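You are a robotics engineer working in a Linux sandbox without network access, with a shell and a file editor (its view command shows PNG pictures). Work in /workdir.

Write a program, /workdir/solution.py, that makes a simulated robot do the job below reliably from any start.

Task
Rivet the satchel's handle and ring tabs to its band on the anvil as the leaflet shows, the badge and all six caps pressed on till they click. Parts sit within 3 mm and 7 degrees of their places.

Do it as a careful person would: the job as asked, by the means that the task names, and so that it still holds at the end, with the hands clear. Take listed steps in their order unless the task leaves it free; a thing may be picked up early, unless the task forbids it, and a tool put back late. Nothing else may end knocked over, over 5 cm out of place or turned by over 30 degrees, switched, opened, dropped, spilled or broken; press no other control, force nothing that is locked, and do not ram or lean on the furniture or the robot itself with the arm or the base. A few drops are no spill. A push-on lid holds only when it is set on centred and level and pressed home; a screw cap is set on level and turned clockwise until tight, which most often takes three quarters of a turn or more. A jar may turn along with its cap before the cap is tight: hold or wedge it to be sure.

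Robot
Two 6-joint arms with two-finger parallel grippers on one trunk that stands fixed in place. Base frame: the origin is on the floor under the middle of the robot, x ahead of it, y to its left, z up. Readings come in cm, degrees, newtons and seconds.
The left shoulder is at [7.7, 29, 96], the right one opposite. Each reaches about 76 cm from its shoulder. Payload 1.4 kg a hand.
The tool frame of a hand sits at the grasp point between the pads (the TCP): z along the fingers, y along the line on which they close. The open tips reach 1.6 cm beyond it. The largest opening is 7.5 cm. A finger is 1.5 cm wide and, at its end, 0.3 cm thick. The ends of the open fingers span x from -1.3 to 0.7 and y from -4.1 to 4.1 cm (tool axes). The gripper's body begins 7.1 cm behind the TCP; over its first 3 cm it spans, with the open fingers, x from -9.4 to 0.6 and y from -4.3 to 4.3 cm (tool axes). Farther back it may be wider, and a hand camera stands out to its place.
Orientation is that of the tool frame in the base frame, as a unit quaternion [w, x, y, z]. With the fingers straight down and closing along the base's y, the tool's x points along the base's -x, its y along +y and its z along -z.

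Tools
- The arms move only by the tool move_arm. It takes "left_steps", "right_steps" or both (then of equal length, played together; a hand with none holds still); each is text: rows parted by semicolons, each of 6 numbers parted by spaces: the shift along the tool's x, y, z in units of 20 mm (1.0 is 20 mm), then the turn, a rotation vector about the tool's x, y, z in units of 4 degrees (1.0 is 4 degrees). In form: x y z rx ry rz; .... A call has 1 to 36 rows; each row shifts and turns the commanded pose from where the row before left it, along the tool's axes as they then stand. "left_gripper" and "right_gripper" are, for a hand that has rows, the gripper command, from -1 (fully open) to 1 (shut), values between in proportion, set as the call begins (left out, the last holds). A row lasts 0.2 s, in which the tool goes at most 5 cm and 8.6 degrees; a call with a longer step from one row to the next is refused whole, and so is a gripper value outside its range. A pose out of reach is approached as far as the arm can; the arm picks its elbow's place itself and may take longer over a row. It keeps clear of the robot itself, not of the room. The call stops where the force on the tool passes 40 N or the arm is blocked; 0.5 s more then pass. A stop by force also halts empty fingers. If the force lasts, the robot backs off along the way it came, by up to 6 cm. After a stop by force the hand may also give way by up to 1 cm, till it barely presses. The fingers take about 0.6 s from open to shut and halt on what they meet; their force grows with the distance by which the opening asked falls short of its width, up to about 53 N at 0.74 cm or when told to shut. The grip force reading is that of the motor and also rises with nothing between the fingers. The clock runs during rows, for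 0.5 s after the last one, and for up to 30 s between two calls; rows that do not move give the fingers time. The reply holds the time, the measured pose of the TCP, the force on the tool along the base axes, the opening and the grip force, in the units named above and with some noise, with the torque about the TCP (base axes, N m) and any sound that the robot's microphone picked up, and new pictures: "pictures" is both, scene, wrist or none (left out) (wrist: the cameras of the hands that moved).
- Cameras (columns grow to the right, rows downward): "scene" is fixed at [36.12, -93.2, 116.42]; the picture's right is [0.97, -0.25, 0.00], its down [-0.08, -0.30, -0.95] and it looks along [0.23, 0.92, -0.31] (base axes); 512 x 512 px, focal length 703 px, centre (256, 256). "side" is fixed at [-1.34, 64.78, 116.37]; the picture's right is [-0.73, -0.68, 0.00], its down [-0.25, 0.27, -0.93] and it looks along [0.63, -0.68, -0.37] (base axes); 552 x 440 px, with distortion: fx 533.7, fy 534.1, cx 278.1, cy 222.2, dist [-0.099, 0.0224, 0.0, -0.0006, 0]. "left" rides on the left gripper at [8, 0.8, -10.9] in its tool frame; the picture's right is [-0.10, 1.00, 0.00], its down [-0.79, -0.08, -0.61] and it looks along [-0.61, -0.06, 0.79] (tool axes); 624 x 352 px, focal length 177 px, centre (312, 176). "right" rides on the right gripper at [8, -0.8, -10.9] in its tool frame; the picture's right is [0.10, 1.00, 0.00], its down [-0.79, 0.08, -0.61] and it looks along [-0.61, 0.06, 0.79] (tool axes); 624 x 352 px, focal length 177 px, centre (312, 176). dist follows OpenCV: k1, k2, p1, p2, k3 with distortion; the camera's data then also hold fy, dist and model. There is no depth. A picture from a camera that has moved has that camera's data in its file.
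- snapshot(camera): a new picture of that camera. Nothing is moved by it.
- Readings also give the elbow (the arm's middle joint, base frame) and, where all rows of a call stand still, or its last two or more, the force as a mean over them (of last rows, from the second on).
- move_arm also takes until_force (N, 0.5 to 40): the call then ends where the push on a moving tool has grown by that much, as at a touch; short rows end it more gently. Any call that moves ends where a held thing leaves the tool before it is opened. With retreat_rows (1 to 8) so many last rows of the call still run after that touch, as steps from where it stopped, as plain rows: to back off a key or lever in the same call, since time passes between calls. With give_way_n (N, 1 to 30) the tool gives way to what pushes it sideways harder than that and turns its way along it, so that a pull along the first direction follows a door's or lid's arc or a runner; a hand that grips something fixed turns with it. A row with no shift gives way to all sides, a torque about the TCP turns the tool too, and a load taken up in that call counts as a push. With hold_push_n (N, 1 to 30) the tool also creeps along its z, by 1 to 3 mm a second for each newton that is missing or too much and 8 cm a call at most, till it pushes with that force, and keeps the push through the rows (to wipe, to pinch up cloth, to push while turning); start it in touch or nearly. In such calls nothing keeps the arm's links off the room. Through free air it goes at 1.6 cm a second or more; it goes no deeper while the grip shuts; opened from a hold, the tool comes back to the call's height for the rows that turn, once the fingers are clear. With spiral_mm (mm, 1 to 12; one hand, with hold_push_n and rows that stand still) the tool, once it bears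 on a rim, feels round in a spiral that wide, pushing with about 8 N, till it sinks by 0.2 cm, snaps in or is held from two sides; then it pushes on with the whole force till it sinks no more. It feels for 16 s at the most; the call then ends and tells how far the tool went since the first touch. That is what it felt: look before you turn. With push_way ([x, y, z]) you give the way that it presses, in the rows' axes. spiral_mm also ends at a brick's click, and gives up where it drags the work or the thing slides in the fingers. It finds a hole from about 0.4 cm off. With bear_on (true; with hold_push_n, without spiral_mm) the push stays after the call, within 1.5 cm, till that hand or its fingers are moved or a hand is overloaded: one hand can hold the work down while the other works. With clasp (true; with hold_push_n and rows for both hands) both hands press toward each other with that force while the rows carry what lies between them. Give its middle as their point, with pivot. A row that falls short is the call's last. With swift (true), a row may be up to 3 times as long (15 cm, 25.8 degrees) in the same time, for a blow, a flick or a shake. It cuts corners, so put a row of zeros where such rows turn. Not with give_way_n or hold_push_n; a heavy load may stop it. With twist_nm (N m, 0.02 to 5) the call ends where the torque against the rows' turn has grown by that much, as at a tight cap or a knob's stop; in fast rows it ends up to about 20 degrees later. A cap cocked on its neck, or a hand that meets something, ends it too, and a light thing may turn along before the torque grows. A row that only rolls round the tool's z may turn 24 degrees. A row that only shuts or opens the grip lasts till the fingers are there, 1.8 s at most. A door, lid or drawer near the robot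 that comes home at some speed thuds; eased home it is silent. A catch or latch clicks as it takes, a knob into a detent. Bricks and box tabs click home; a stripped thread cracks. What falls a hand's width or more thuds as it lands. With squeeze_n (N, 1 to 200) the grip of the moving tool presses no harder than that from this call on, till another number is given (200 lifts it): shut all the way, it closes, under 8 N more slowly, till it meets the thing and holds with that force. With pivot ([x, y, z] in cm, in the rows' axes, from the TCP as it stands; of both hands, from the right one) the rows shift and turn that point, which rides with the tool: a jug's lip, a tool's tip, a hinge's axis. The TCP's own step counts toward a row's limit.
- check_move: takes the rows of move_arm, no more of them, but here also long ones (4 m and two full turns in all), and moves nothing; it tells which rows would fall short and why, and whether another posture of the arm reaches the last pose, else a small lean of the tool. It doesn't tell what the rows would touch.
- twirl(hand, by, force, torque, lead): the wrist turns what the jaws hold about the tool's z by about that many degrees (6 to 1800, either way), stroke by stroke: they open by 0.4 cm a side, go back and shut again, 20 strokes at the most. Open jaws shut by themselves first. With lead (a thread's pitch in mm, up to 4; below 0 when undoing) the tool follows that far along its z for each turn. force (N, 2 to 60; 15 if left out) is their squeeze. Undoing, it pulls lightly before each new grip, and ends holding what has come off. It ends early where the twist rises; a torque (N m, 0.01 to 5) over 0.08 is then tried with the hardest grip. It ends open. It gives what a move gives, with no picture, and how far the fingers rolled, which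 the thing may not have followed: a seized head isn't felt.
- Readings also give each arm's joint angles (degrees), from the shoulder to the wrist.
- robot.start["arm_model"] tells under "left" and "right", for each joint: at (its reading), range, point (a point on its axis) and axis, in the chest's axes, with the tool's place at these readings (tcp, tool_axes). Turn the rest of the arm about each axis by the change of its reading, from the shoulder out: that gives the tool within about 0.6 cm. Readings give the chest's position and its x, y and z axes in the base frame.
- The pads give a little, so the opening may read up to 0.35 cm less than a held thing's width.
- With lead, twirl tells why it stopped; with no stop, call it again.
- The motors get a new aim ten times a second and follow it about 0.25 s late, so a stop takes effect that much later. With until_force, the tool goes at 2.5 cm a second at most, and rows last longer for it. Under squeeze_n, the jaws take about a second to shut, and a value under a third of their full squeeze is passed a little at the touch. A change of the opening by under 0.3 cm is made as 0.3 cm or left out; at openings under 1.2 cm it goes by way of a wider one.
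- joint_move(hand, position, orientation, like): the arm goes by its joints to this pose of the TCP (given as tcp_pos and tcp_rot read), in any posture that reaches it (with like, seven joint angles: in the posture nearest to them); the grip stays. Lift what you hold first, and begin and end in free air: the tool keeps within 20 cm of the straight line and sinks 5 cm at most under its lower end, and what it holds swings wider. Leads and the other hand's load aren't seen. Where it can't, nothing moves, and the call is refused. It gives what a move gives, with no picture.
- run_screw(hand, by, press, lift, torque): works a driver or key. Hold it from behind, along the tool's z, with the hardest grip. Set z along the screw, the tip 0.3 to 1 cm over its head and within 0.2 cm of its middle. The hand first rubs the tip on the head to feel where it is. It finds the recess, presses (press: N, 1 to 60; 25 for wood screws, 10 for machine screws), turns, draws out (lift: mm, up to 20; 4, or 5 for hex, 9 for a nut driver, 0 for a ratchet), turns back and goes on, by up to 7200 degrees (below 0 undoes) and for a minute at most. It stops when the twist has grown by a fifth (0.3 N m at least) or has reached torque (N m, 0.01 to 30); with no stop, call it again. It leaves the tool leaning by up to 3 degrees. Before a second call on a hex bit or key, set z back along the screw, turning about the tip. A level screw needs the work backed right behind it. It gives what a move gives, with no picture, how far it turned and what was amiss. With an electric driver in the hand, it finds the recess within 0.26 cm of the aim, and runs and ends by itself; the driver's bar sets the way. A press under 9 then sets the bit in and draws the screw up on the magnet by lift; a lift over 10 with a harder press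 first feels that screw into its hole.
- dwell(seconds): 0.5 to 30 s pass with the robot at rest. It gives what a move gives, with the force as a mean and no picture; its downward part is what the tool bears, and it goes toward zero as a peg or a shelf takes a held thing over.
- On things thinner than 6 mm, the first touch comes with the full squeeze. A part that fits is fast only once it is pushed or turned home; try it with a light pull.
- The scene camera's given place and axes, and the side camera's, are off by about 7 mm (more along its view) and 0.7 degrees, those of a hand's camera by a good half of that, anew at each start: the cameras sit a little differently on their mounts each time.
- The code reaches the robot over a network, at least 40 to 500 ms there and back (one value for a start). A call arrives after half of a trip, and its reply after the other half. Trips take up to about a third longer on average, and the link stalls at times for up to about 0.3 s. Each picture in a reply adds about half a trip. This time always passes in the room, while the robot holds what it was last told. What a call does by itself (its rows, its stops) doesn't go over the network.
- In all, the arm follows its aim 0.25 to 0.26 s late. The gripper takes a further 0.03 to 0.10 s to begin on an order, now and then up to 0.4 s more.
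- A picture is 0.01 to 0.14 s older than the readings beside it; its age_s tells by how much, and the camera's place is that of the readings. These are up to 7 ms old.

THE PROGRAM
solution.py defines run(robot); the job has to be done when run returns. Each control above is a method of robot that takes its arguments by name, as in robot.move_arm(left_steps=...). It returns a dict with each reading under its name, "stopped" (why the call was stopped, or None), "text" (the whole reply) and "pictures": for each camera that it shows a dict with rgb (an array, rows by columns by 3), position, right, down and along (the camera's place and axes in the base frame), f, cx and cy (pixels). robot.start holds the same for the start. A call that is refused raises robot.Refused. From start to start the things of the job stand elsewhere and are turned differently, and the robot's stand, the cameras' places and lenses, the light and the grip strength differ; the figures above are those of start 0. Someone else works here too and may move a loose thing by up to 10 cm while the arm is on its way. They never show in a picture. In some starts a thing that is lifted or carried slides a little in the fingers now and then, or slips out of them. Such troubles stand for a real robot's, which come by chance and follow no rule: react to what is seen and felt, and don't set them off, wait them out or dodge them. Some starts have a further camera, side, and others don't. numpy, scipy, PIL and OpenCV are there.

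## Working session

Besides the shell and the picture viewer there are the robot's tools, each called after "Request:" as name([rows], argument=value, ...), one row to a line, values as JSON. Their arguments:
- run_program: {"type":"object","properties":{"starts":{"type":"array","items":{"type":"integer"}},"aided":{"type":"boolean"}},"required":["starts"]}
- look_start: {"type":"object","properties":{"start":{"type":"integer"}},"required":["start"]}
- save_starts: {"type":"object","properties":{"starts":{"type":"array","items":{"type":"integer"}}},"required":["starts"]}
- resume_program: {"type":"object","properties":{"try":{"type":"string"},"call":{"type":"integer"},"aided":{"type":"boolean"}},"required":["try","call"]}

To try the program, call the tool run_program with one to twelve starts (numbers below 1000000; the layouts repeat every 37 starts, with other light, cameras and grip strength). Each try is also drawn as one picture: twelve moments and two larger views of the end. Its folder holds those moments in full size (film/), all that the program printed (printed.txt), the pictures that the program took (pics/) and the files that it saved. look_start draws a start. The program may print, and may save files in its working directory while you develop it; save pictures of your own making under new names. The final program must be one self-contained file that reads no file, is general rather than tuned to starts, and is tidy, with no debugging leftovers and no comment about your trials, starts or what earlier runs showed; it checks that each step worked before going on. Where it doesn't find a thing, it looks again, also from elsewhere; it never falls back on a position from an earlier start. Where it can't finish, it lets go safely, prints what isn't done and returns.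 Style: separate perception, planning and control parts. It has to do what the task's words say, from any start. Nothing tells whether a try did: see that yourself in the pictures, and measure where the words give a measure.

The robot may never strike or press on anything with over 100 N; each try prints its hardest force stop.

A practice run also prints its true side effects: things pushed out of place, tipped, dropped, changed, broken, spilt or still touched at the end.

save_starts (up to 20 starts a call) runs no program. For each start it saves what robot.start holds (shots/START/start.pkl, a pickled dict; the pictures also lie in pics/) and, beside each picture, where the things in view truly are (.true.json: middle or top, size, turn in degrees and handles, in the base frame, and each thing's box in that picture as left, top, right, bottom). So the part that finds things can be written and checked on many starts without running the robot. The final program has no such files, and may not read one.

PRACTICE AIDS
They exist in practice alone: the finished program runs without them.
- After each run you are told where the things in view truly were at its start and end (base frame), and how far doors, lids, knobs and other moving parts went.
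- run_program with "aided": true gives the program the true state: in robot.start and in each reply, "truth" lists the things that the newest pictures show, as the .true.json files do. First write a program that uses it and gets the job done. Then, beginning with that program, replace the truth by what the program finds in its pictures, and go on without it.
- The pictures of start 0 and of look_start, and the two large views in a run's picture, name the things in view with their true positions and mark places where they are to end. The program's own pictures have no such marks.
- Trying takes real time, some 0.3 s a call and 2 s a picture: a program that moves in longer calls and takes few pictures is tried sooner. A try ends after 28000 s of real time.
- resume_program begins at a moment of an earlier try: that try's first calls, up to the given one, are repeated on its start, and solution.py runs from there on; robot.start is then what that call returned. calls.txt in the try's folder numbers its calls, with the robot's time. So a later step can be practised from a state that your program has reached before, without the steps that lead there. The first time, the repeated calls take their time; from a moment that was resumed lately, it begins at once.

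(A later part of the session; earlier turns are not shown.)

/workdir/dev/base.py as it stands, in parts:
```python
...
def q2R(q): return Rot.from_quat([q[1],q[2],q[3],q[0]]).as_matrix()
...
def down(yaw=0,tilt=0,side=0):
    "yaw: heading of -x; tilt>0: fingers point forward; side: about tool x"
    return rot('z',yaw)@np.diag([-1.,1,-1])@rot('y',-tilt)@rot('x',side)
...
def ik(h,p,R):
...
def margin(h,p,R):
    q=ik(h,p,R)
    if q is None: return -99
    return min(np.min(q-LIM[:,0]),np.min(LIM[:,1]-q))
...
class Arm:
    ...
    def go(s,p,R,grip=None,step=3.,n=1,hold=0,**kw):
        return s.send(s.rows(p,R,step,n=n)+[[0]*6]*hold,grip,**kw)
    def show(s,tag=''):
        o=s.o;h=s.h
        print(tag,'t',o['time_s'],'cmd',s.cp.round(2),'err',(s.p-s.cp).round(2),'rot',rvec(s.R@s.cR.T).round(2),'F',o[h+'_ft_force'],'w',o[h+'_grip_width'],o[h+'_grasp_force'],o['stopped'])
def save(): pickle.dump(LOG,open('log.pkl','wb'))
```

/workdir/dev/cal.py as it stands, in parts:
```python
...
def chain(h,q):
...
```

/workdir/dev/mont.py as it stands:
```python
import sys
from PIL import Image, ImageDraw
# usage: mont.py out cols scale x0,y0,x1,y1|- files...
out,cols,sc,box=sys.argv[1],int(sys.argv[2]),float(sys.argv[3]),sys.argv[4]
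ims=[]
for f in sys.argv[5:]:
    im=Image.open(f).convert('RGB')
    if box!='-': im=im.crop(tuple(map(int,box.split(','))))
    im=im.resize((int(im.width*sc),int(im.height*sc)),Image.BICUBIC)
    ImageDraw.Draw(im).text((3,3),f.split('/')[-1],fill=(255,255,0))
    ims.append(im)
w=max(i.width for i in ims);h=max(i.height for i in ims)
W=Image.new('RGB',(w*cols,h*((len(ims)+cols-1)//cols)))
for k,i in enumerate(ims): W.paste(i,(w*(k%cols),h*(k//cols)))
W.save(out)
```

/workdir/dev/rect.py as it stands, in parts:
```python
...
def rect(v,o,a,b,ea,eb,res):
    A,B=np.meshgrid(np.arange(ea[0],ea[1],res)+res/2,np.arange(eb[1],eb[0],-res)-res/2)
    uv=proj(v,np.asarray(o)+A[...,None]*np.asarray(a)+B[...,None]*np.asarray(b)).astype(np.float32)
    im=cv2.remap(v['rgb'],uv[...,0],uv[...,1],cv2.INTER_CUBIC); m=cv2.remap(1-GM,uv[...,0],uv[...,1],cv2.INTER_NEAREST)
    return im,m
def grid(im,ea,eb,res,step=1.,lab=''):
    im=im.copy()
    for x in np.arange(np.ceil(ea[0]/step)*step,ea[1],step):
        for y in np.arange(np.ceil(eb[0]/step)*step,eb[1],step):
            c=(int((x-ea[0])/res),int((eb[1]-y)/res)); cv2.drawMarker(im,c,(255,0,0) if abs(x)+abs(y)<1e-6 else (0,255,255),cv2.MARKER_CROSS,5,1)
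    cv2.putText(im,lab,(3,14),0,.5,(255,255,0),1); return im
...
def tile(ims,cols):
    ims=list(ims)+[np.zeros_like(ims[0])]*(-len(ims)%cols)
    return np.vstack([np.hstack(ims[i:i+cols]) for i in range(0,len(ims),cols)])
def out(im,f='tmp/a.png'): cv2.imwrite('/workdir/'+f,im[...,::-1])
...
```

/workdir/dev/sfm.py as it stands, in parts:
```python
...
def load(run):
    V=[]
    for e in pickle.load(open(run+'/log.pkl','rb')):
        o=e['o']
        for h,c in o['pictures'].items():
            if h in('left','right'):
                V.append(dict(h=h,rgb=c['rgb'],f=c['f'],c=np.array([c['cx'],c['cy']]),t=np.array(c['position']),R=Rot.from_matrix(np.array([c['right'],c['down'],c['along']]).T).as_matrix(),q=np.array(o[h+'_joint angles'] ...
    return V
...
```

View /workdir/tmp/a.png

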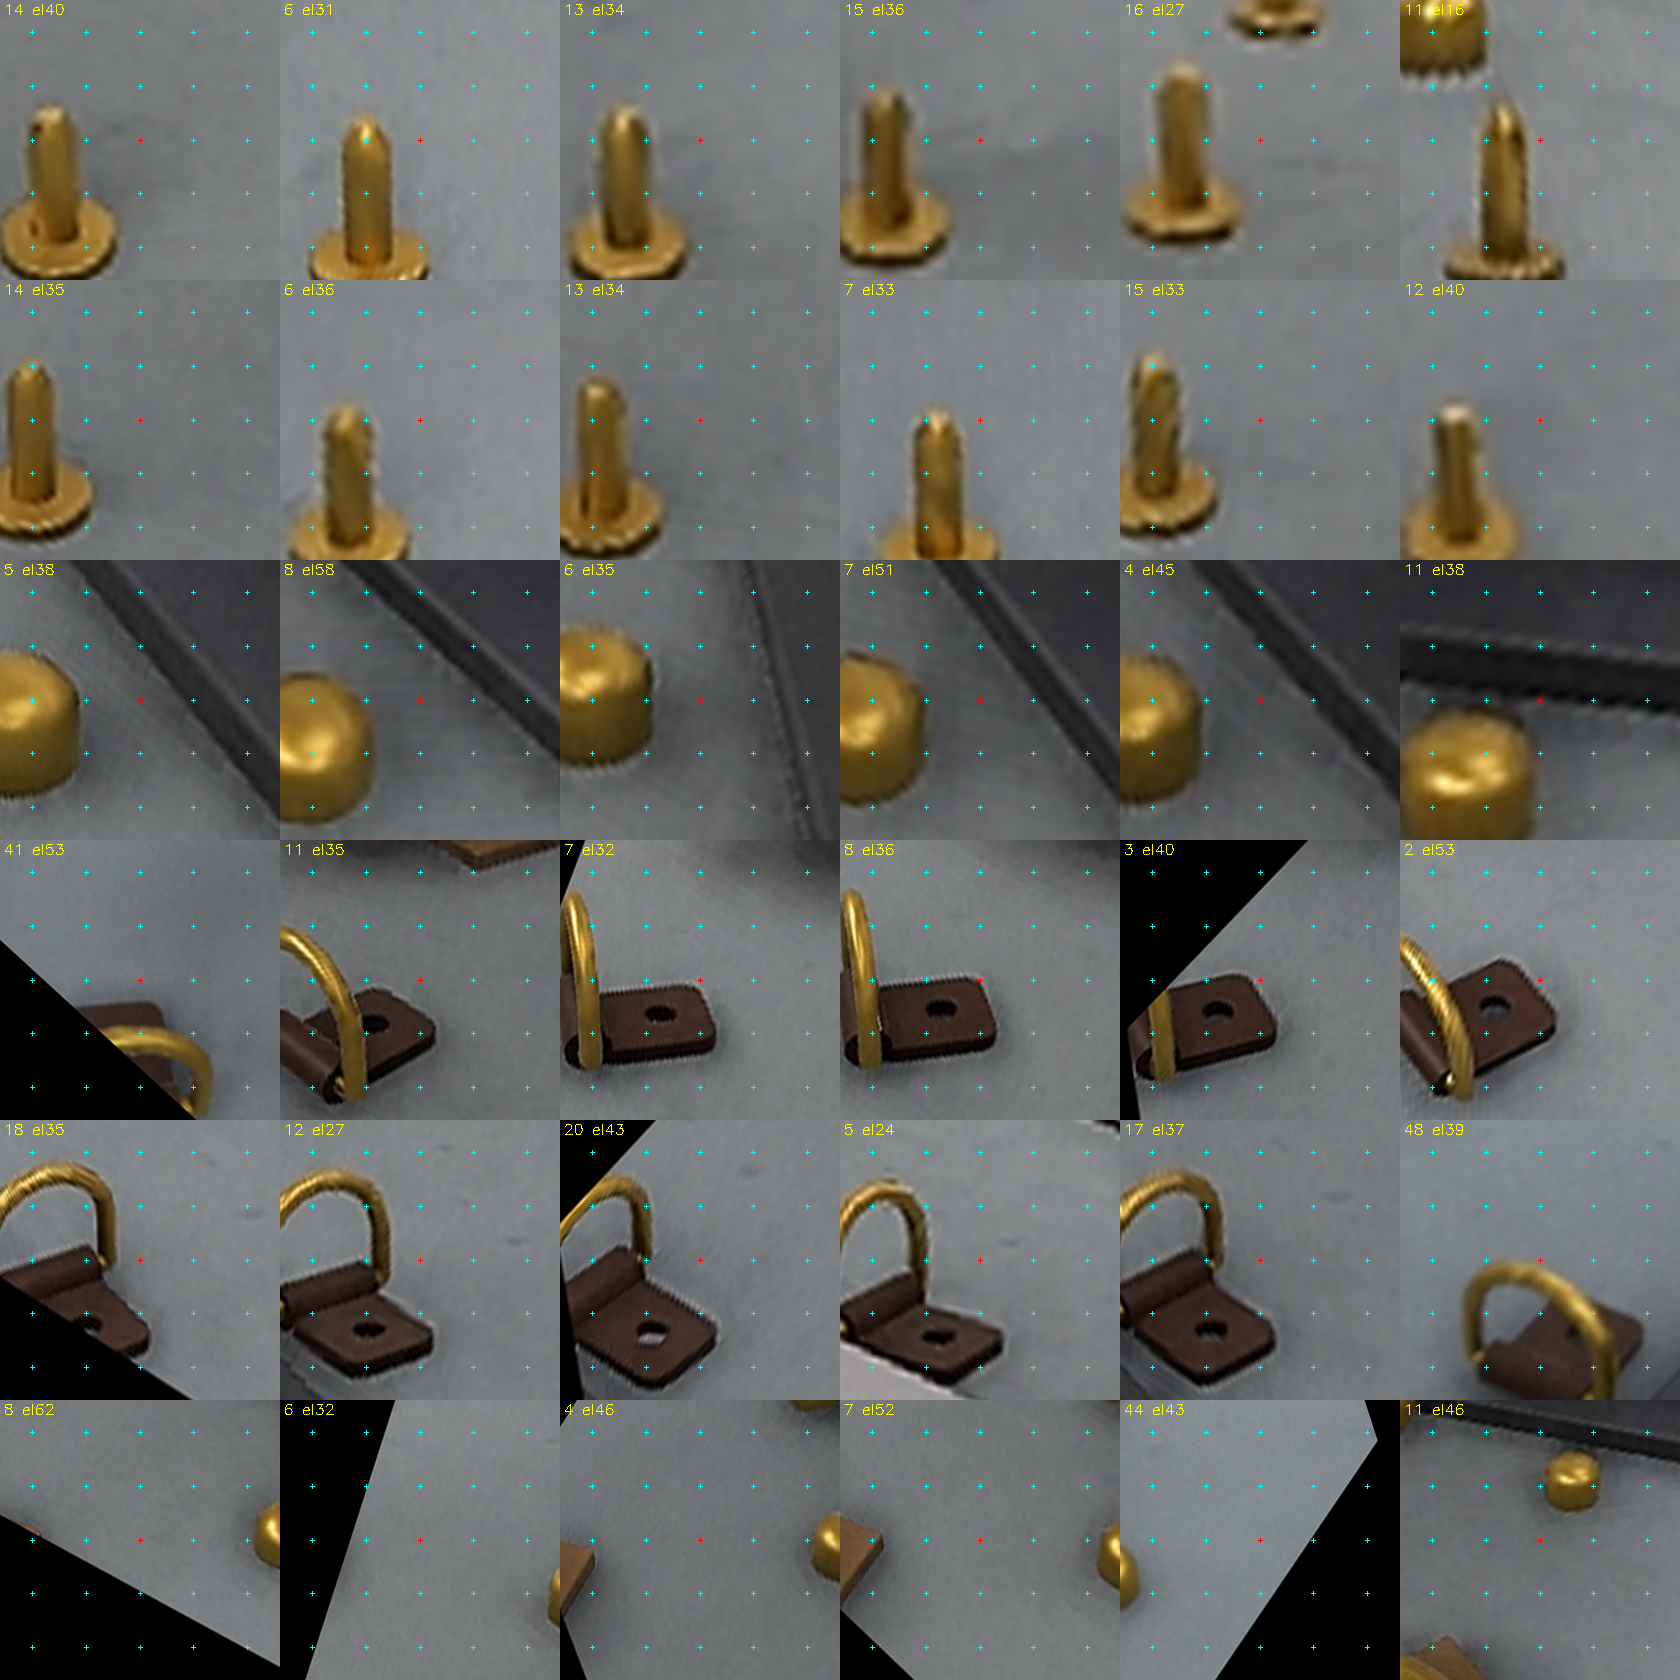

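```bash
cd /workdir
cat dev/base.py > solution.py; cat >> solution.py <<'E'
def run(robot):
    a=Arm(robot,'right'); l=Arm(robot,'left')
    c=robot.start['pictures']['scene']
    P=np.array(c['position'])+36*np.array(c['along'])+4*np.array(c['down']); print(P)
    for yaw,tilt in [(-20,0),(-60,0),(-110,0),(20,0),(70,0),(-110,60),(-110,85)]:
        for g in (-1,1):
            R=down(yaw,tilt)
            if margin('right',P,R)<1: print('skip',yaw,tilt); continue
            a.go(P,R,grip=g,hold=4,pictures='scene'); a.show()
    a.go([40,-45,92],down(0,0),grip=-1)
    for h in (a,l):
        if h is l: l.go([45,10,92],down(-20,10))
        for g in (-1,-.7,-.4,-.1,.2,.5,.66,.8,1,.6,0,-1):
            h.go(h.cp,h.cR,grip=g,hold=4,pictures='wrist'); h.show()
    l.go([30,30,96],down())
    a.go([50,-20,95],down(10,40))
    for p,yaw,tilt in [((62,-8,98),15,70),((68,-8,98),15,80),((68,0,98),20,80),((70,-12,96),10,75),((68,-4,93),20,65)]:
        if margin('right',p,down(yaw,tilt))<1: print('skip',p); continue
        a.go(p,down(yaw,tilt),grip=1,hold=2,pictures='wrist'); a.show()
    save()
E
```

```text
(no output)
```

Request:
run_program(starts=[5], aided=true)

```text
start 5: the program ran to its end; ended at 116 s after 45 calls; force stops 0; side effects: none; picture: runs/008_start5/film.png
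truly, at the start (base frame, cm): stiffening strip middle [59.6, 30.1, 76.1], turned -20.0 degrees; leather band middle [57.4, 23.8, 76.2], turned -20.0 degrees; rivet post middle [45.5, -27.7, 74.8], turned 73.0 degrees; rivet post middle [47.8, -9.4, 74.8], turned -14.0 degrees; rivet post middle [56.7, -28.1, 74.8], turned 173.0 degrees; rivet post middle [37.7, 8.2, 74.8], turned -122.0 degrees; rivet post middle [39.7, -21.3, 74.8], turned -47.0 degrees; rivet post middle [47.6, 5.7, 74.8], turned 75.0 degrees; leather handle middle [71.3, 4.9, 76.7], turned 102.0 degrees; ring tab middle [43.1, 7.3, 75.5], turned 167.0 degrees; ring tab middle [63.1, 0.4, 75.5], turned 175.0 degrees; rivet cap middle [40.7, -2.9, 74.5], turned -161.0 degrees; rivet cap middle [41.2, -9.6, 74.5], turned -24.0 degrees; rivet cap middle [65.2, -5.9, 74.5], turned -150.0 degrees; rivet cap middle [67.7, -19.9, 74.5], turned -91.0 degrees; rivet cap middle [50.5, -6.4, 74.5], turned 154.0 degrees
truly, at the end (base frame, cm): stiffening strip middle [59.6, 30.1, 76.1], turned -20.0 degrees; leather band middle [57.4, 23.8, 76.2], turned -20.0 degrees; rivet post middle [45.5, -27.7, 74.8], turned 73.0 degrees; rivet post middle [47.8, -9.4, 74.8], turned -14.0 degrees; rivet post middle [56.7, -28.1, 74.8], turned 173.0 degrees; rivet post middle [37.7, 8.2, 74.8], turned -122.0 degrees; rivet post middle [39.7, -21.3, 74.8], turned -47.0 degrees; rivet post middle [47.6, 5.7, 74.8], turned 75.0 degrees; leather handle middle [71.3, 4.9, 76.7], turned 102.0 degrees; ring tab middle [43.1, 7.3, 75.5], turned 167.0 degrees; ring tab middle [63.1, 0.4, 75.5], turned 175.0 degrees; rivet cap middle [40.7, -2.9, 74.5], turned -161.0 degrees; rivet cap middle [41.2, -9.6, 74.5], turned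 -24.0 degrees; rivet cap middle [65.2, -5.9, 74.5], turned -150.0 degrees; rivet cap middle [67.7, -19.9, 74.5], turned -91.0 degrees; rivet cap middle [50.5, -6.4, 74.5], turned 154.0 degrees
-0.05  0.05  0.  ] rot [-0.23 -0.11 -0.23] F [0.4, 0.0, -0.2] w 1.3 0.0 None
 t 62.5 cmd [ 40. -45.  92.] err [-0.05  0.05  0.  ] rot [-0.23 -0.11 -0.23] F [-0.6, 0.8, -0.9] w 0.79 0.1 None
 t 65.0 cmd [ 40. -45.  92.] err [-0.05  0.05  0.  ] rot [-0.23 -0.11 -0.23] F [-0.3, -0.2, 0.4] w 0.0 45.1 None
 t 67.2 cmd [ 40. -45.  92.] err [-0.05  0.05  0.  ] rot [-0.23 -0.11 -0.23] F [-0.2, 0.4, 1.2] w 1.5 0.1 None
 t 69.3 cmd [ 40. -45.  92.] err [-0.05  0.05  0.  ] rot [-0.23 -0.11 -0.23] F [0.0, 0.5, -0.5] w 3.7 0.0 None
 t 71.5 cmd [ 40. -45.  92.] err [-0.05  0.05  0.  ] rot [-0.23 -0.11 -0.23] F [0.4, -0.3, 0.6] w 7.5 0.1 None
 t 75.3 cmd [45. 10. 92.] err [-0.08  0.08  0.07] rot [-0.08  0.24  0.23] F [-0.4, 0.5, -0.8] w 7.5 0.1 None
 t 77.5 cmd [45. 10. 92.] err [-0.06  0.1   0.07] rot [-0.09  0.24  0.34] F [-0.5, 1.4, -1.0] w 6.4 0.2 None
 t 79.7 cmd [45. 10. 92.] err [-0.03  0.16  0.05] rot [-0.18  0.24  0.09] F [-0.6, 1.5, -0.3] w 5.3 0.0 None
 t 81.8 cmd [45. 10. 92.] err [-0.02  0.11  0.07] rot [-0.18  0.24  0.09] F [-0.9, 0.6, -0.4] w 4.09 0.0 None
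 t 84.0 cmd [45. 10. 92.] err [0.   0.12 0.05] rot [-0.18  0.24  0.09] F [0.6, 0.3, -0.1] w 2.99 0.0 None
 t 86.2 cmd [45. 10. 92.] err [0.   0.11 0.05] rot [-0.18  0.24  0.09] F [-0.3, -0.8, 1.0] w 1.89 0.1 None
 t 88.4 cmd [45. 10. 92.] err [-0.02  0.09  0.06] rot [-0.18  0.24  0.09] F [0.7, -1.0, 0.8] w 1.3 0.0 None
 t 90.4 cmd [45. 10. 92.] err [-0.03  0.09  0.05] rot [-0.18  0.24  0.09] F [0.4, -0.1, -1.0] w 0.79 0.2 None
 t 92.6 cmd [45. 10. 92.] err [-0.02  0.11  0.03] rot [-0.19  0.25  0.2 ] F [0.6, 0.9, -0.4] w 0.0 44.3 None
 t 94.8 cmd [45. 10. 92.] err [-0.04  0.07  0.03] rot [-0.18  0.24  0.09] F [0.6, -1.3, 0.0] w 1.5 0.0 None
 t 97.0 cmd [45. 10. 92.] err [-0.04  0.1   0.02] rot [-0.19  0.25  0.2 ] F [0.0, -1.1, 0.7] w 3.7 0.0 None
 t 99.2 cmd [45. 10. 92.] err [-0.04  0.12  0.02] rot [-0.19  0.25  0.2 ] F [0.6, -0.3, -0.1] w 7.5 0.1 None
 t 107.2 cmd [62. -8. 98.] err [-0.16 -0.23  0.06] rot [ 0.12  0.14 -0.17] F [-0.9, -0.5, -0.7] w 0.0 45.0 None
 t 109.0 cmd [68. -8. 98.] err [-0.28 -0.09  0.31] rot [ 0.27 -0.23 -0.09] F [-1.6, -0.9, 0.6] w 0.0 45.2 None
 t 111.0 cmd [68.  0. 98.] err [-0.12 -0.08  0.4 ] rot [ 0.26 -0.4  -0.15] F [-2.8, -2.0, -0.1] w 0.0 44.8 None
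 t 113.3 cmd [ 70. -12.  96.] err [ 0.    0.   -0.31] rot [-0.32  0.06  0.02] F [-1.6, -0.7, -0.1] w 0.0 45.1 None
 t 115.3 cmd [68. -4. 93.] err [-0.06 -0.12  0.4 ] rot [ 0.03 -0.37 -0.22] F [-2.1, -0.3, -0.2] w 0.0 45.1 None
```

```bash
cd /workdir; cut -c1-140 runs/008_start5/printed.txt; ls runs/008_start5/pics/*.png | tr '\n' ' ' | sed 's#runs/008_start5/pics/##g'; python3 dev/mont.py tmp/a.png 4 0.9 - $(ls runs/008_start5/pics/*scene.png | tail -n +2)
```

```text
[ 30.042 -46.557  98.317]
 t 3.7 cmd [ 30.04 -46.56  98.32] err [-0.03  0.23  0.04] rot [-0.38 -0.17  0.08] F [0.0, 0.9, -0.6] w 7.5 0.0 None
 t 6.3 cmd [ 30.04 -46.56  98.32] err [-0.08  0.26  0.04] rot [ 0.02  0.11 -0.04] F [-0.5, -0.8, 0.5] w 0.0 40.4 None
 t 9.3 cmd [ 30.04 -46.56  98.32] err [ 0.02  0.12 -0.04] rot [ 0.06  0.1  -0.  ] F [-0.2, 0.5, -0.2] w 7.46 0.0 None
 t 11.7 cmd [ 30.04 -46.56  98.32] err [ 0.02  0.09 -0.02] rot [-0.1   0.06  0.16] F [0.7, 0.5, -0.4] w 0.0 42.3 None
 t 15.1 cmd [ 30.04 -46.56  98.32] err [0.05 0.16 0.03] rot [0.06 0.32 0.3 ] F [1.2, -0.9, -0.4] w 7.48 0.1 None
 t 17.5 cmd [ 30.04 -46.56  98.32] err [0.02 0.08 0.03] rot [0.   0.   0.21] F [0.0, 0.0, 0.9] w 0.0 42.7 None
 t 23.1 cmd [ 30.04 -46.56  98.32] err [ 0.01  0.01 -0.12] rot [ 0.19  0.27 -0.55] F [0.4, 0.7, 0.5] w 7.46 0.1 None
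 t 25.5 cmd [ 30.04 -46.56  98.32] err [-0.07  0.03 -0.05] rot [ 0.11  0.02 -0.42] F [1.0, -0.5, -0.3] w 0.0 42.5 None
 t 28.9 cmd [ 30.04 -46.56  98.32] err [-0.14 -0.06 -0.06] rot [ 0.09  0.07 -0.52] F [-1.1, 0.8, -1.0] w 7.48 0.0 None
 t 31.3 cmd [ 30.04 -46.56  98.32] err [-0.09  0.01  0.01] rot [ 0.09  0.07 -0.2 ] F [0.0, 0.6, 0.6] w 0.0 40.0 None
 t 38.2 cmd [ 30.04 -46.56  98.32] err [-0.02 -0.06  0.12] rot [-0.27  0.01 -0.11] F [-0.2, -0.2, 0.9] w 7.5 0.1 None
 t 40.6 cmd [ 30.04 -46.56  98.32] err [ 0.03 -0.05  0.11] rot [-0.28 -0.26 -0.22] F [0.0, 0.5, -0.1] w 0.0 40.8 None
skip -110 85
skip -110 85
 t 47.1 cmd [ 40. -45.  92.] err [-0.02  0.01  0.09] rot [-0.23 -0.23 -0.34] F [0.4, 1.1, 0.8] w 7.5 0.0 None
 t 49.4 cmd [ 40. -45.  92.] err [0.02 0.02 0.05] rot [-0.23 -0.23 -0.34] F [1.3, -0.8, 1.2] w 6.4 0.0 None
 t 51.6 cmd [ 40. -45.  92.] err [-0.09  0.05 -0.12] rot [-0.23  0.   -0.34] F [0.0, 0.1, -0.4] w 5.3 0.0 None
 t 53.8 cmd [ 40. -45.  92.] err [-0.13  0.08 -0.12] rot [-0.11  0.11 -0.23] F [-0.8, -0.1, -0.4] w 4.09 0.0 None
 t 56.0 cmd [ 40. -45.  92.] err [-0.07  0.05  0.  ] rot [-0.23 -0.11 -0.23] F [-1.4, 1.0, 0.5] w 2.99 0.0 None
 t 58.2 cmd [ 40. -45.  92.] err [-0.06  0.05  0.  ] rot [-0.23 -0.11 -0.23] F [-0.4, 0.4, -0.3] w 1.89 0.0 None
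 t 60.3 cmd [ 40. -45.  92.] err [-0.05  0.05  0.  ] rot [-0.23 -0.11 -0.23] F [0.4, 0.0, -0.2] w 1.3 0.0 None
 t 62.5 cmd [ 40. -45.  92.] err [-0.05  0.05  0.  ] rot [-0.23 -0.11 -0.23] F [-0.6, 0.8, -0.9] w 0.79 0.1 None
 t 65.0 cmd [ 40. -45.  92.] err [-0.05  0.05  0.  ] rot [-0.23 -0.11 -0.23] F [-0.3, -0.2, 0.4] w 0.0 45.1 None
 t 67.2 cmd [ 40. -45.  92.] err [-0.05  0.05  0.  ] rot [-0.23 -0.11 -0.23] F [-0.2, 0.4, 1.2] w 1.5 0.1 None
 t 69.3 cmd [ 40. -45.  92.] err [-0.05  0.05  0.  ] rot [-0.23 -0.11 -0.23] F [0.0, 0.5, -0.5] w 3.7 0.0 None
 t 71.5 cmd [ 40. -45.  92.] err [-0.05  0.05  0.  ] rot [-0.23 -0.11 -0.23] F [0.4, -0.3, 0.6] w 7.5 0.1 None
 t 75.3 cmd [45. 10. 92.] err [-0.08  0.08  0.07] rot [-0.08  0.24  0.23] F [-0.4, 0.5, -0.8] w 7.5 0.1 None
 t 77.5 cmd [45. 10. 92.] err [-0.06  0.1   0.07] rot [-0.09  0.24  0.34] F [-0.5, 1.4, -1.0] w 6.4 0.2 None
 t 79.7 cmd [45. 10. 92.] err [-0.03  0.16  0.05] rot [-0.18  0.24  0.09] F [-0.6, 1.5, -0.3] w 5.3 0.0 None
 t 81.8 cmd [45. 10. 92.] err [-0.02  0.11  0.07] rot [-0.18  0.24  0.09] F [-0.9, 0.6, -0.4] w 4.09 0.0 None
 t 84.0 cmd [45. 10. 92.] err [0.   0.12 0.05] rot [-0.18  0.24  0.09] F [0.6, 0.3, -0.1] w 2.99 0.0 None
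 t 86.2 cmd [45. 10. 92.] err [0.   0.11 0.05] rot [-0.18  0.24  0.09] F [-0.3, -0.8, 1.0] w 1.89 0.1 None
 t 88.4 cmd [45. 10. 92.] err [-0.02  0.09  0.06] rot [-0.18  0.24  0.09] F [0.7, -1.0, 0.8] w 1.3 0.0 None
 t 90.4 cmd [45. 10. 92.] err [-0.03  0.09  0.05] rot [-0.18  0.24  0.09] F [0.4, -0.1, -1.0] w 0.79 0.2 None
 t 92.6 cmd [45. 10. 92.] err [-0.02  0.11  0.03] rot [-0.19  0.25  0.2 ] F [0.6, 0.9, -0.4] w 0.0 44.3 None
 t 94.8 cmd [45. 10. 92.] err [-0.04  0.07  0.03] rot [-0.18  0.24  0.09] F [0.6, -1.3, 0.0] w 1.5 0.0 None
 t 97.0 cmd [45. 10. 92.] err [-0.04  0.1   0.02] rot [-0.19  0.25  0.2 ] F [0.0, -1.1, 0.7] w 3.7 0.0 None
 t 99.2 cmd [45. 10. 92.] err [-0.04  0.12  0.02] rot [-0.19  0.25  0.2 ] F [0.6, -0.3, -0.1] w 7.5 0.1 None
 t 107.2 cmd [62. -8. 98.] err [-0.16 -0.23  0.06] rot [ 0.12  0.14 -0.17] F [-0.9, -0.5, -0.7] w 0.0 45.0 None
 t 109.0 cmd [68. -8. 98.] err [-0.28 -0.09  0.31] rot [ 0.27 -0.23 -0.09] F [-1.6, -0.9, 0.6] w 0.0 45.2 None
 t 111.0 cmd [68.  0. 98.] err [-0.12 -0.08  0.4 ] rot [ 0.26 -0.4  -0.15] F [-2.8, -2.0, -0.1] w 0.0 44.8 None
 t 113.3 cmd [ 70. -12.  96.] err [ 0.    0.   -0.31] rot [-0.32  0.06  0.02] F [-1.6, -0.7, -0.1] w 0.0 45.1 None
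 t 115.3 cmd [68. -4. 93.] err [-0.06 -0.12  0.4 ] rot [ 0.03 -0.37 -0.22] F [-2.1, -0.3, -0.2] w 0.0 45.1 None
000_left.png 000_right.png 000_scene.png 000_side.png 001_scene.png 002_scene.png 003_scene.png 004_scene.png 005_scene.png 006_scene.png 007_scene.png 008_scene.png 009_scene.png 010_scene.png 011_scene.png 012_scene.png 014_right.png 016_right.png 017_right.png 018_right.png 020_right.png 021_right.png 022_right.png 024_right.png 025_right.png 026_right.png 028_right.png 029_right.png 032_left.png 033_left.png 034_left.png 036_left.png 037_left.png 038_left.png 040_left.png 041_left.png 042_left.png 044_left.png 045_left.png 046_left.png 051_right.png 052_right.png 053_right.png 055_right.png 056_right.png 
```

View /workdir/tmp/a.png

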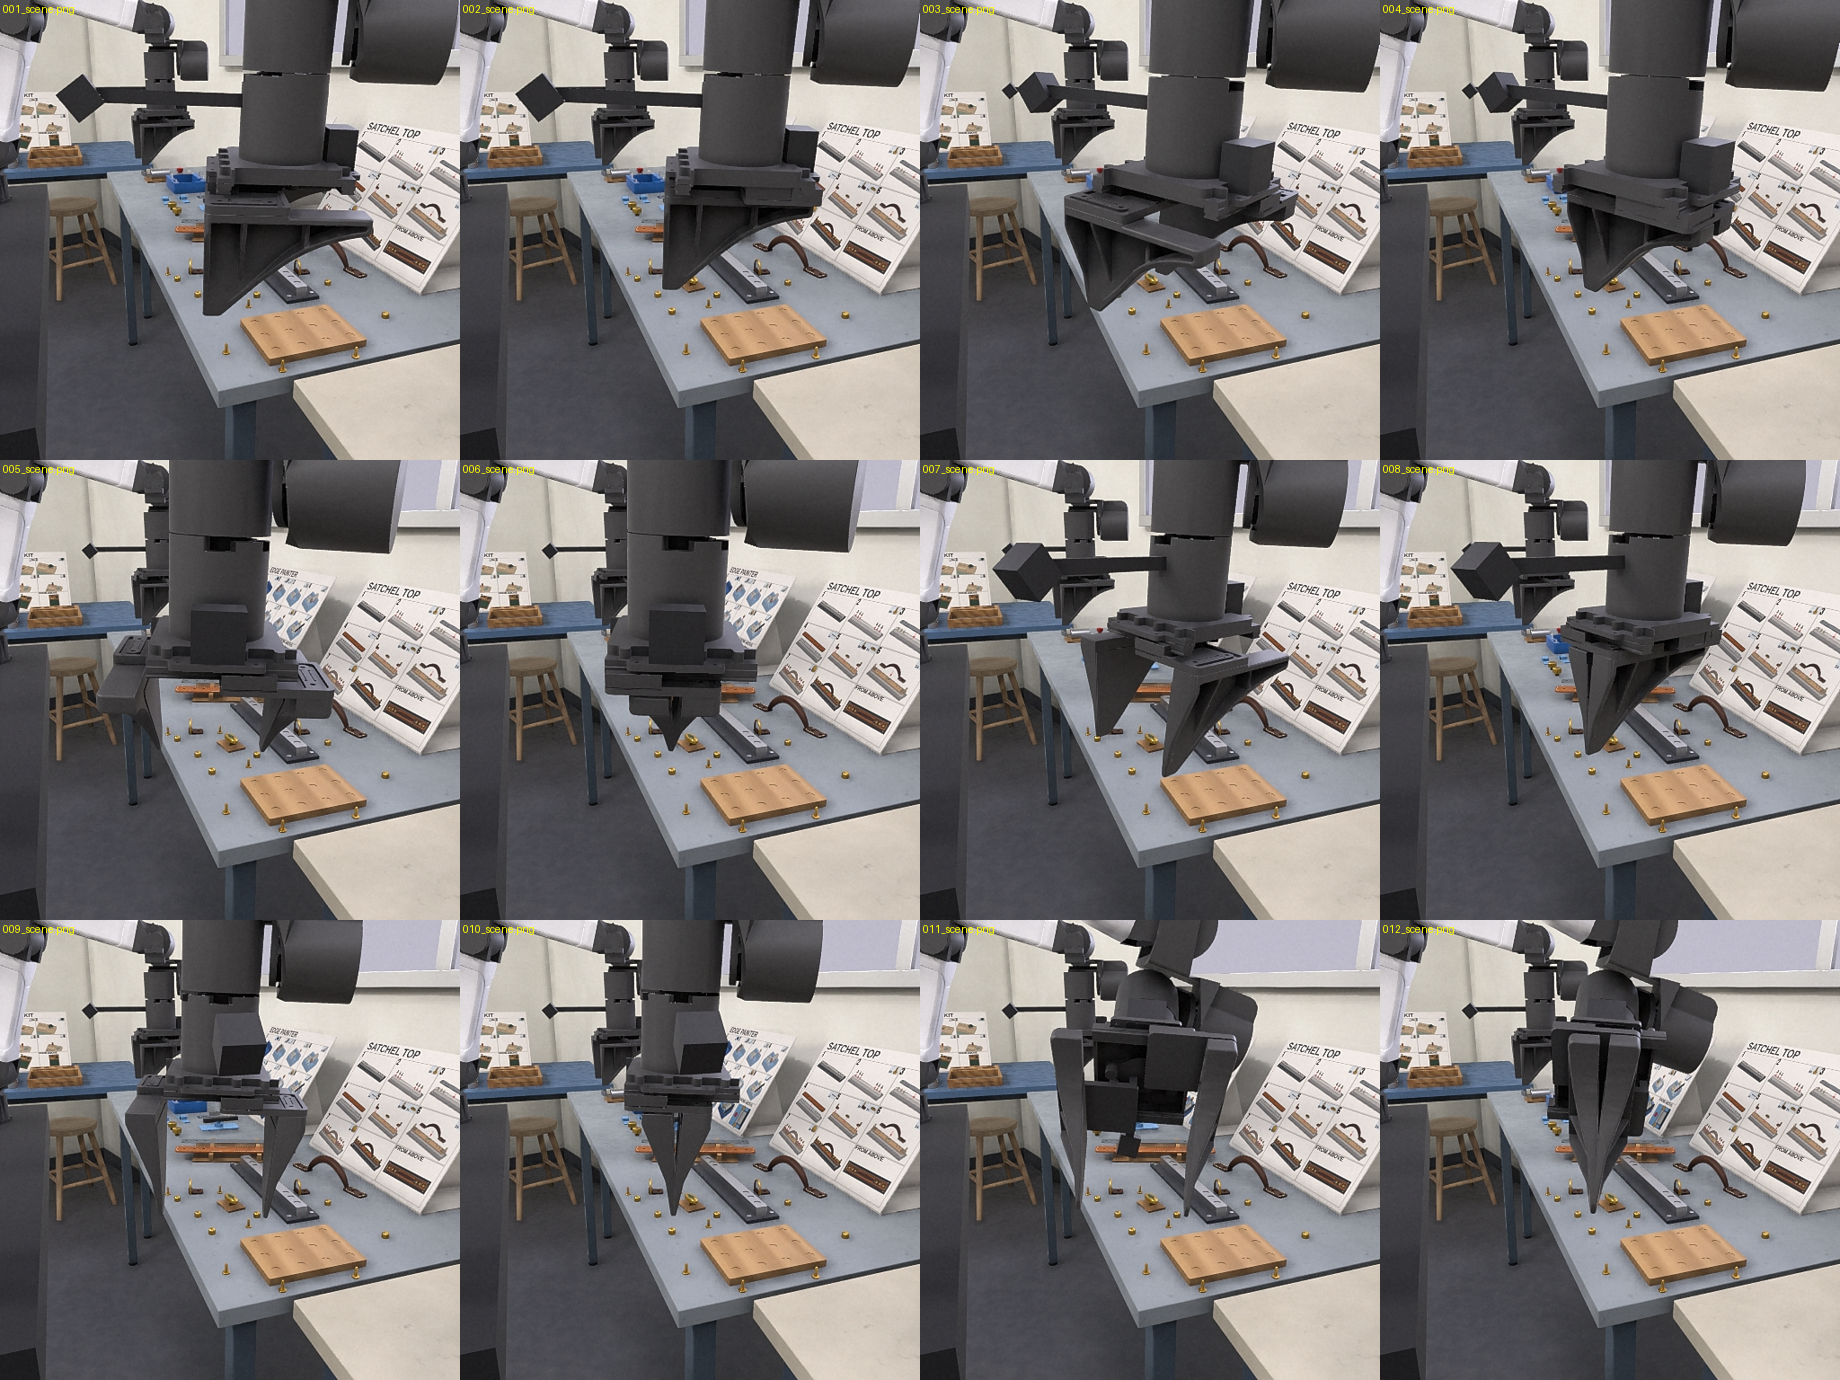

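```bash
cd /workdir; python3 - <<'E'
import sys; sys.path.insert(0,'dev')
from rect import *
L=pickle.load(open('runs/008_start5/log.pkl','rb'))
def view(e,cam):
    c=e['o']['pictures'][cam]; return dict(rgb=c['rgb'],f=c['f'],c=np.array([c['cx'],c['cy']]),t=np.array(c['position']),R=np.array([c['right'],c['down'],c['along']]).T)
ims=[]
for k,ax,off in [(1,0,[0,0,0]),(8,1,[.7,0,0]),(9,1,[.7,0,0])]:
    e=L[k]; v=view(e,'scene'); v['rgb']=(255*(v['rgb']/255.)**.6).astype(np.uint8); p=np.array(e['o']['right_tcp_pos']);R=q2R(e['o']['right_tcp_rot'])
    ea=(-11,12) if ax==0 else (-7,7)
    im,m=rect(v,p+R@off,R[:,ax],-R[:,2],ea,(-4,17),.028); ims.append(grid(im,ea,(-4,17),.028))
out(np.hstack(ims))
ims=[view(e,'right')['rgb'][::-1,::-1][110:] for e in L[-5:-1]]
out(cv2.resize(tile(ims,2),None,fx=1.5,fy=1.5,interpolation=cv2.INTER_CUBIC),'tmp/b.png')
E
```

```text
(no output)
```

View /workdir/tmp/a.png

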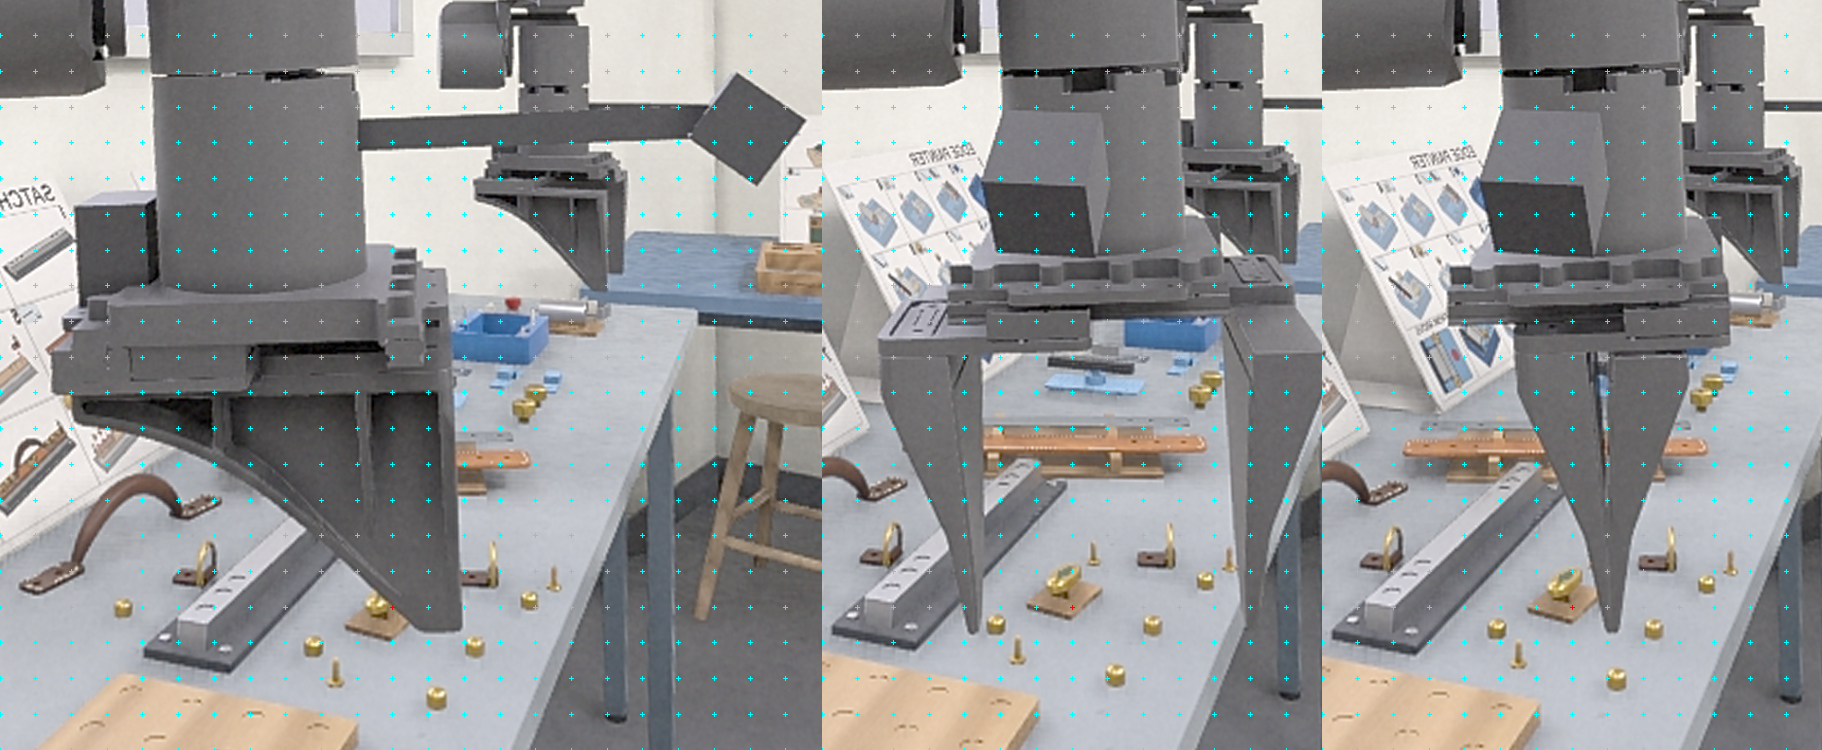

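View /workdir/tmp/b.png

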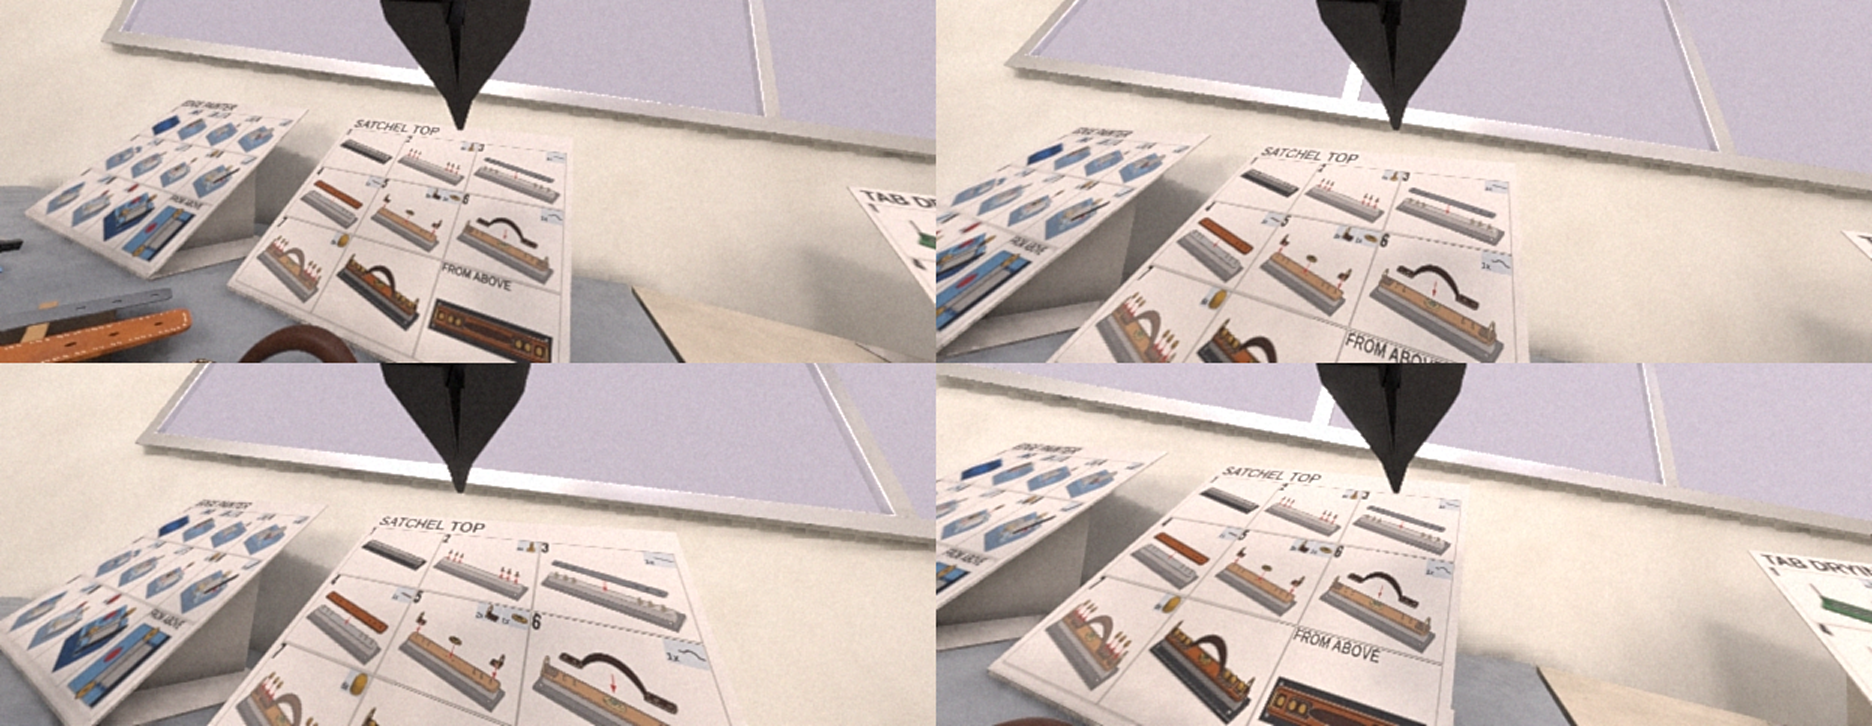

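```bash
cd /workdir
cat > tmp/an.py <<'E'
import sys; sys.path.insert(0,'dev')
from cal import *
def jt(h,o):
    q=np.array(o[h+'_joint angles'])[[0,1,3,4,5,6]]; R,p,A,P=chain(h,q[None]); A=A[0];P=P[0]
    F=np.array(o.get(h+'_mean force',o[h+'_ft_force']));T=np.array(o[h+'_ft_torque'])
    return np.cross(A,(p[0]-P)/100)@F+A@T
E=[]
for run in ['runs/006_start0','runs/006_start5']:
    L=pickle.load(open(run+'/log.pkl','rb'))
    D=np.array([ik('right',e['o']['right_tcp_pos'],q2R(e['o']['right_tcp_rot']))-ik('right',e['cp'],e['cR']) for e in L]); T=np.array([jt('right',e['o']) for e in L])
    E.append(np.array([e['o']['right_tcp_pos']-e['cp'] for e in L]))
    n=103
    for j in range(6):
        k=np.polyfit(D[:n,j],T[:n,j],1); print(j,k,np.corrcoef(D[:n,j],T[:n,j])[0,1].round(2),T[:n,j].std().round(2), 'late',D[-12:,j].mean().round(2),T[-12:,j].mean().round(2))
print(np.c_[E[0],E[1]][91::3])
print(L[100]['o']['text'])
E
python3 tmp/an.py
```

```text
0 [0.133 0.006] 0.07 0.22 late -0.67 -0.04
1 [-0.013  0.032] -0.02 0.24 late -1.39 -0.04
2 [ 0.273 -0.043] 0.21 0.34 late 2.54 -0.11
3 [-0.134 -0.034] -0.1 0.25 late -1.3 -0.09
4 [ 0.042 -0.022] 0.05 0.08 late -0.31 0.02
5 [ 0.048 -0.002] 0.24 0.03 late -0.55 -0.0
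0 [0.407 0.013] 0.22 0.23 late -0.73 0.09
1 [-0.121  0.076] -0.13 0.25 late -1.27 -0.01
2 [0.437 0.071] 0.35 0.34 late 2.31 0.07
3 [-0.29   0.025] -0.24 0.26 late -1.11 0.08
4 [-0.138  0.012] -0.17 0.08 late -0.26 -0.03
5 [0.071 0.005] 0.4 0.03 late -0.54 0.0
[[-0.181  0.141  0.287  0.139  0.111  0.327]
 [-0.255 -0.008  0.132 -0.205  0.122 -0.178]
 [-0.029  0.302  0.105  0.021  0.172 -0.085]
 [-0.083  0.113  0.039 -0.003  0.023  0.059]
 [ 0.002 -0.028 -0.002 -0.078 -0.138 -0.162]
 [-0.071  0.009 -0.04  -0.081 -0.031 -0.03 ]
 [-0.118  0.059  0.049 -0.038 -0.001  0.109]
 [-0.091  0.034  0.184 -0.161 -0.136  0.044]
 [-0.121 -0.024  0.32  -0.151 -0.144  0.19 ]
 [-0.292 -0.048  0.283 -0.182 -0.078  0.183]
 [-0.232 -0.114  0.216 -0.192 -0.124  0.326]
 [-0.277  0.02   0.263 -0.257 -0.07   0.233]
 [-0.382 -0.126  0.257 -0.272 -0.246  0.177]
 [-0.468 -0.194  0.03  -0.318 -0.204  0.28 ]
 [-0.424 -0.248  0.156 -0.354 -0.228  0.216]
 [-0.419 -0.354  0.17  -0.319 -0.424  0.18 ]
 [-0.39  -0.46   0.211 -0.41  -0.42   0.071]
 [-0.308 -0.422  0.212 -0.368 -0.442  0.102]
 [-0.367 -0.489  0.113 -0.297 -0.589  0.193]
 [-0.315 -0.618  0.092 -0.315 -0.578  0.032]
 [-0.302 -0.591  0.196 -0.232 -0.681  0.086]
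 [-0.425 -0.722 -0.218 -0.235 -0.662  0.032]
 [-0.245 -0.64   0.051 -0.325 -0.8   -0.299]
 [-0.237 -0.71  -0.052 -0.177 -0.77  -0.012]]
time_s: 120.9
left_tcp_pos: [35.21, 17.68, 96.29]
left_tcp_rot: [-0.002, 0.001, 1.0, -0.002]
left_ft_force: [-0.8, -0.3, -0.2]
left_ft_torque: [-0.02, 0.01, 0.04]
left_grip_width: 7.5
left_grasp_force: 0.0
left_joint angles: [20.0, 19.1, 0.0, 86.1, 74.9, 89.7, 19.9]
left_elbow: [15.99, 26.41, 120.9]
right_tcp_pos: [49.44, -9.42, 84.51]
right_tcp_rot: [0.131, -0.173, 0.976, 0.022]
right_ft_force: [-1.6, -0.4, -0.9]
right_ft_torque: [-0.02, 0.01, 0.05]
right_grip_width: 7.5
right_grasp_force: 0.2
right_joint angles: [25.4, 47.1, 0.0, 68.5, 49.3, 91.5, 5.1]
right_elbow: [25.3, -20.9, 114.0]
right joints allow a turn about the tool's z of: [110.0, -120.0]
chest position: [-0.01, -0.01, 96.0]
chest axes: [[1.0, 0.0, 0.0], [0.0, 1.0, 0.0], [0.0, 0.0, 1.0]]
```

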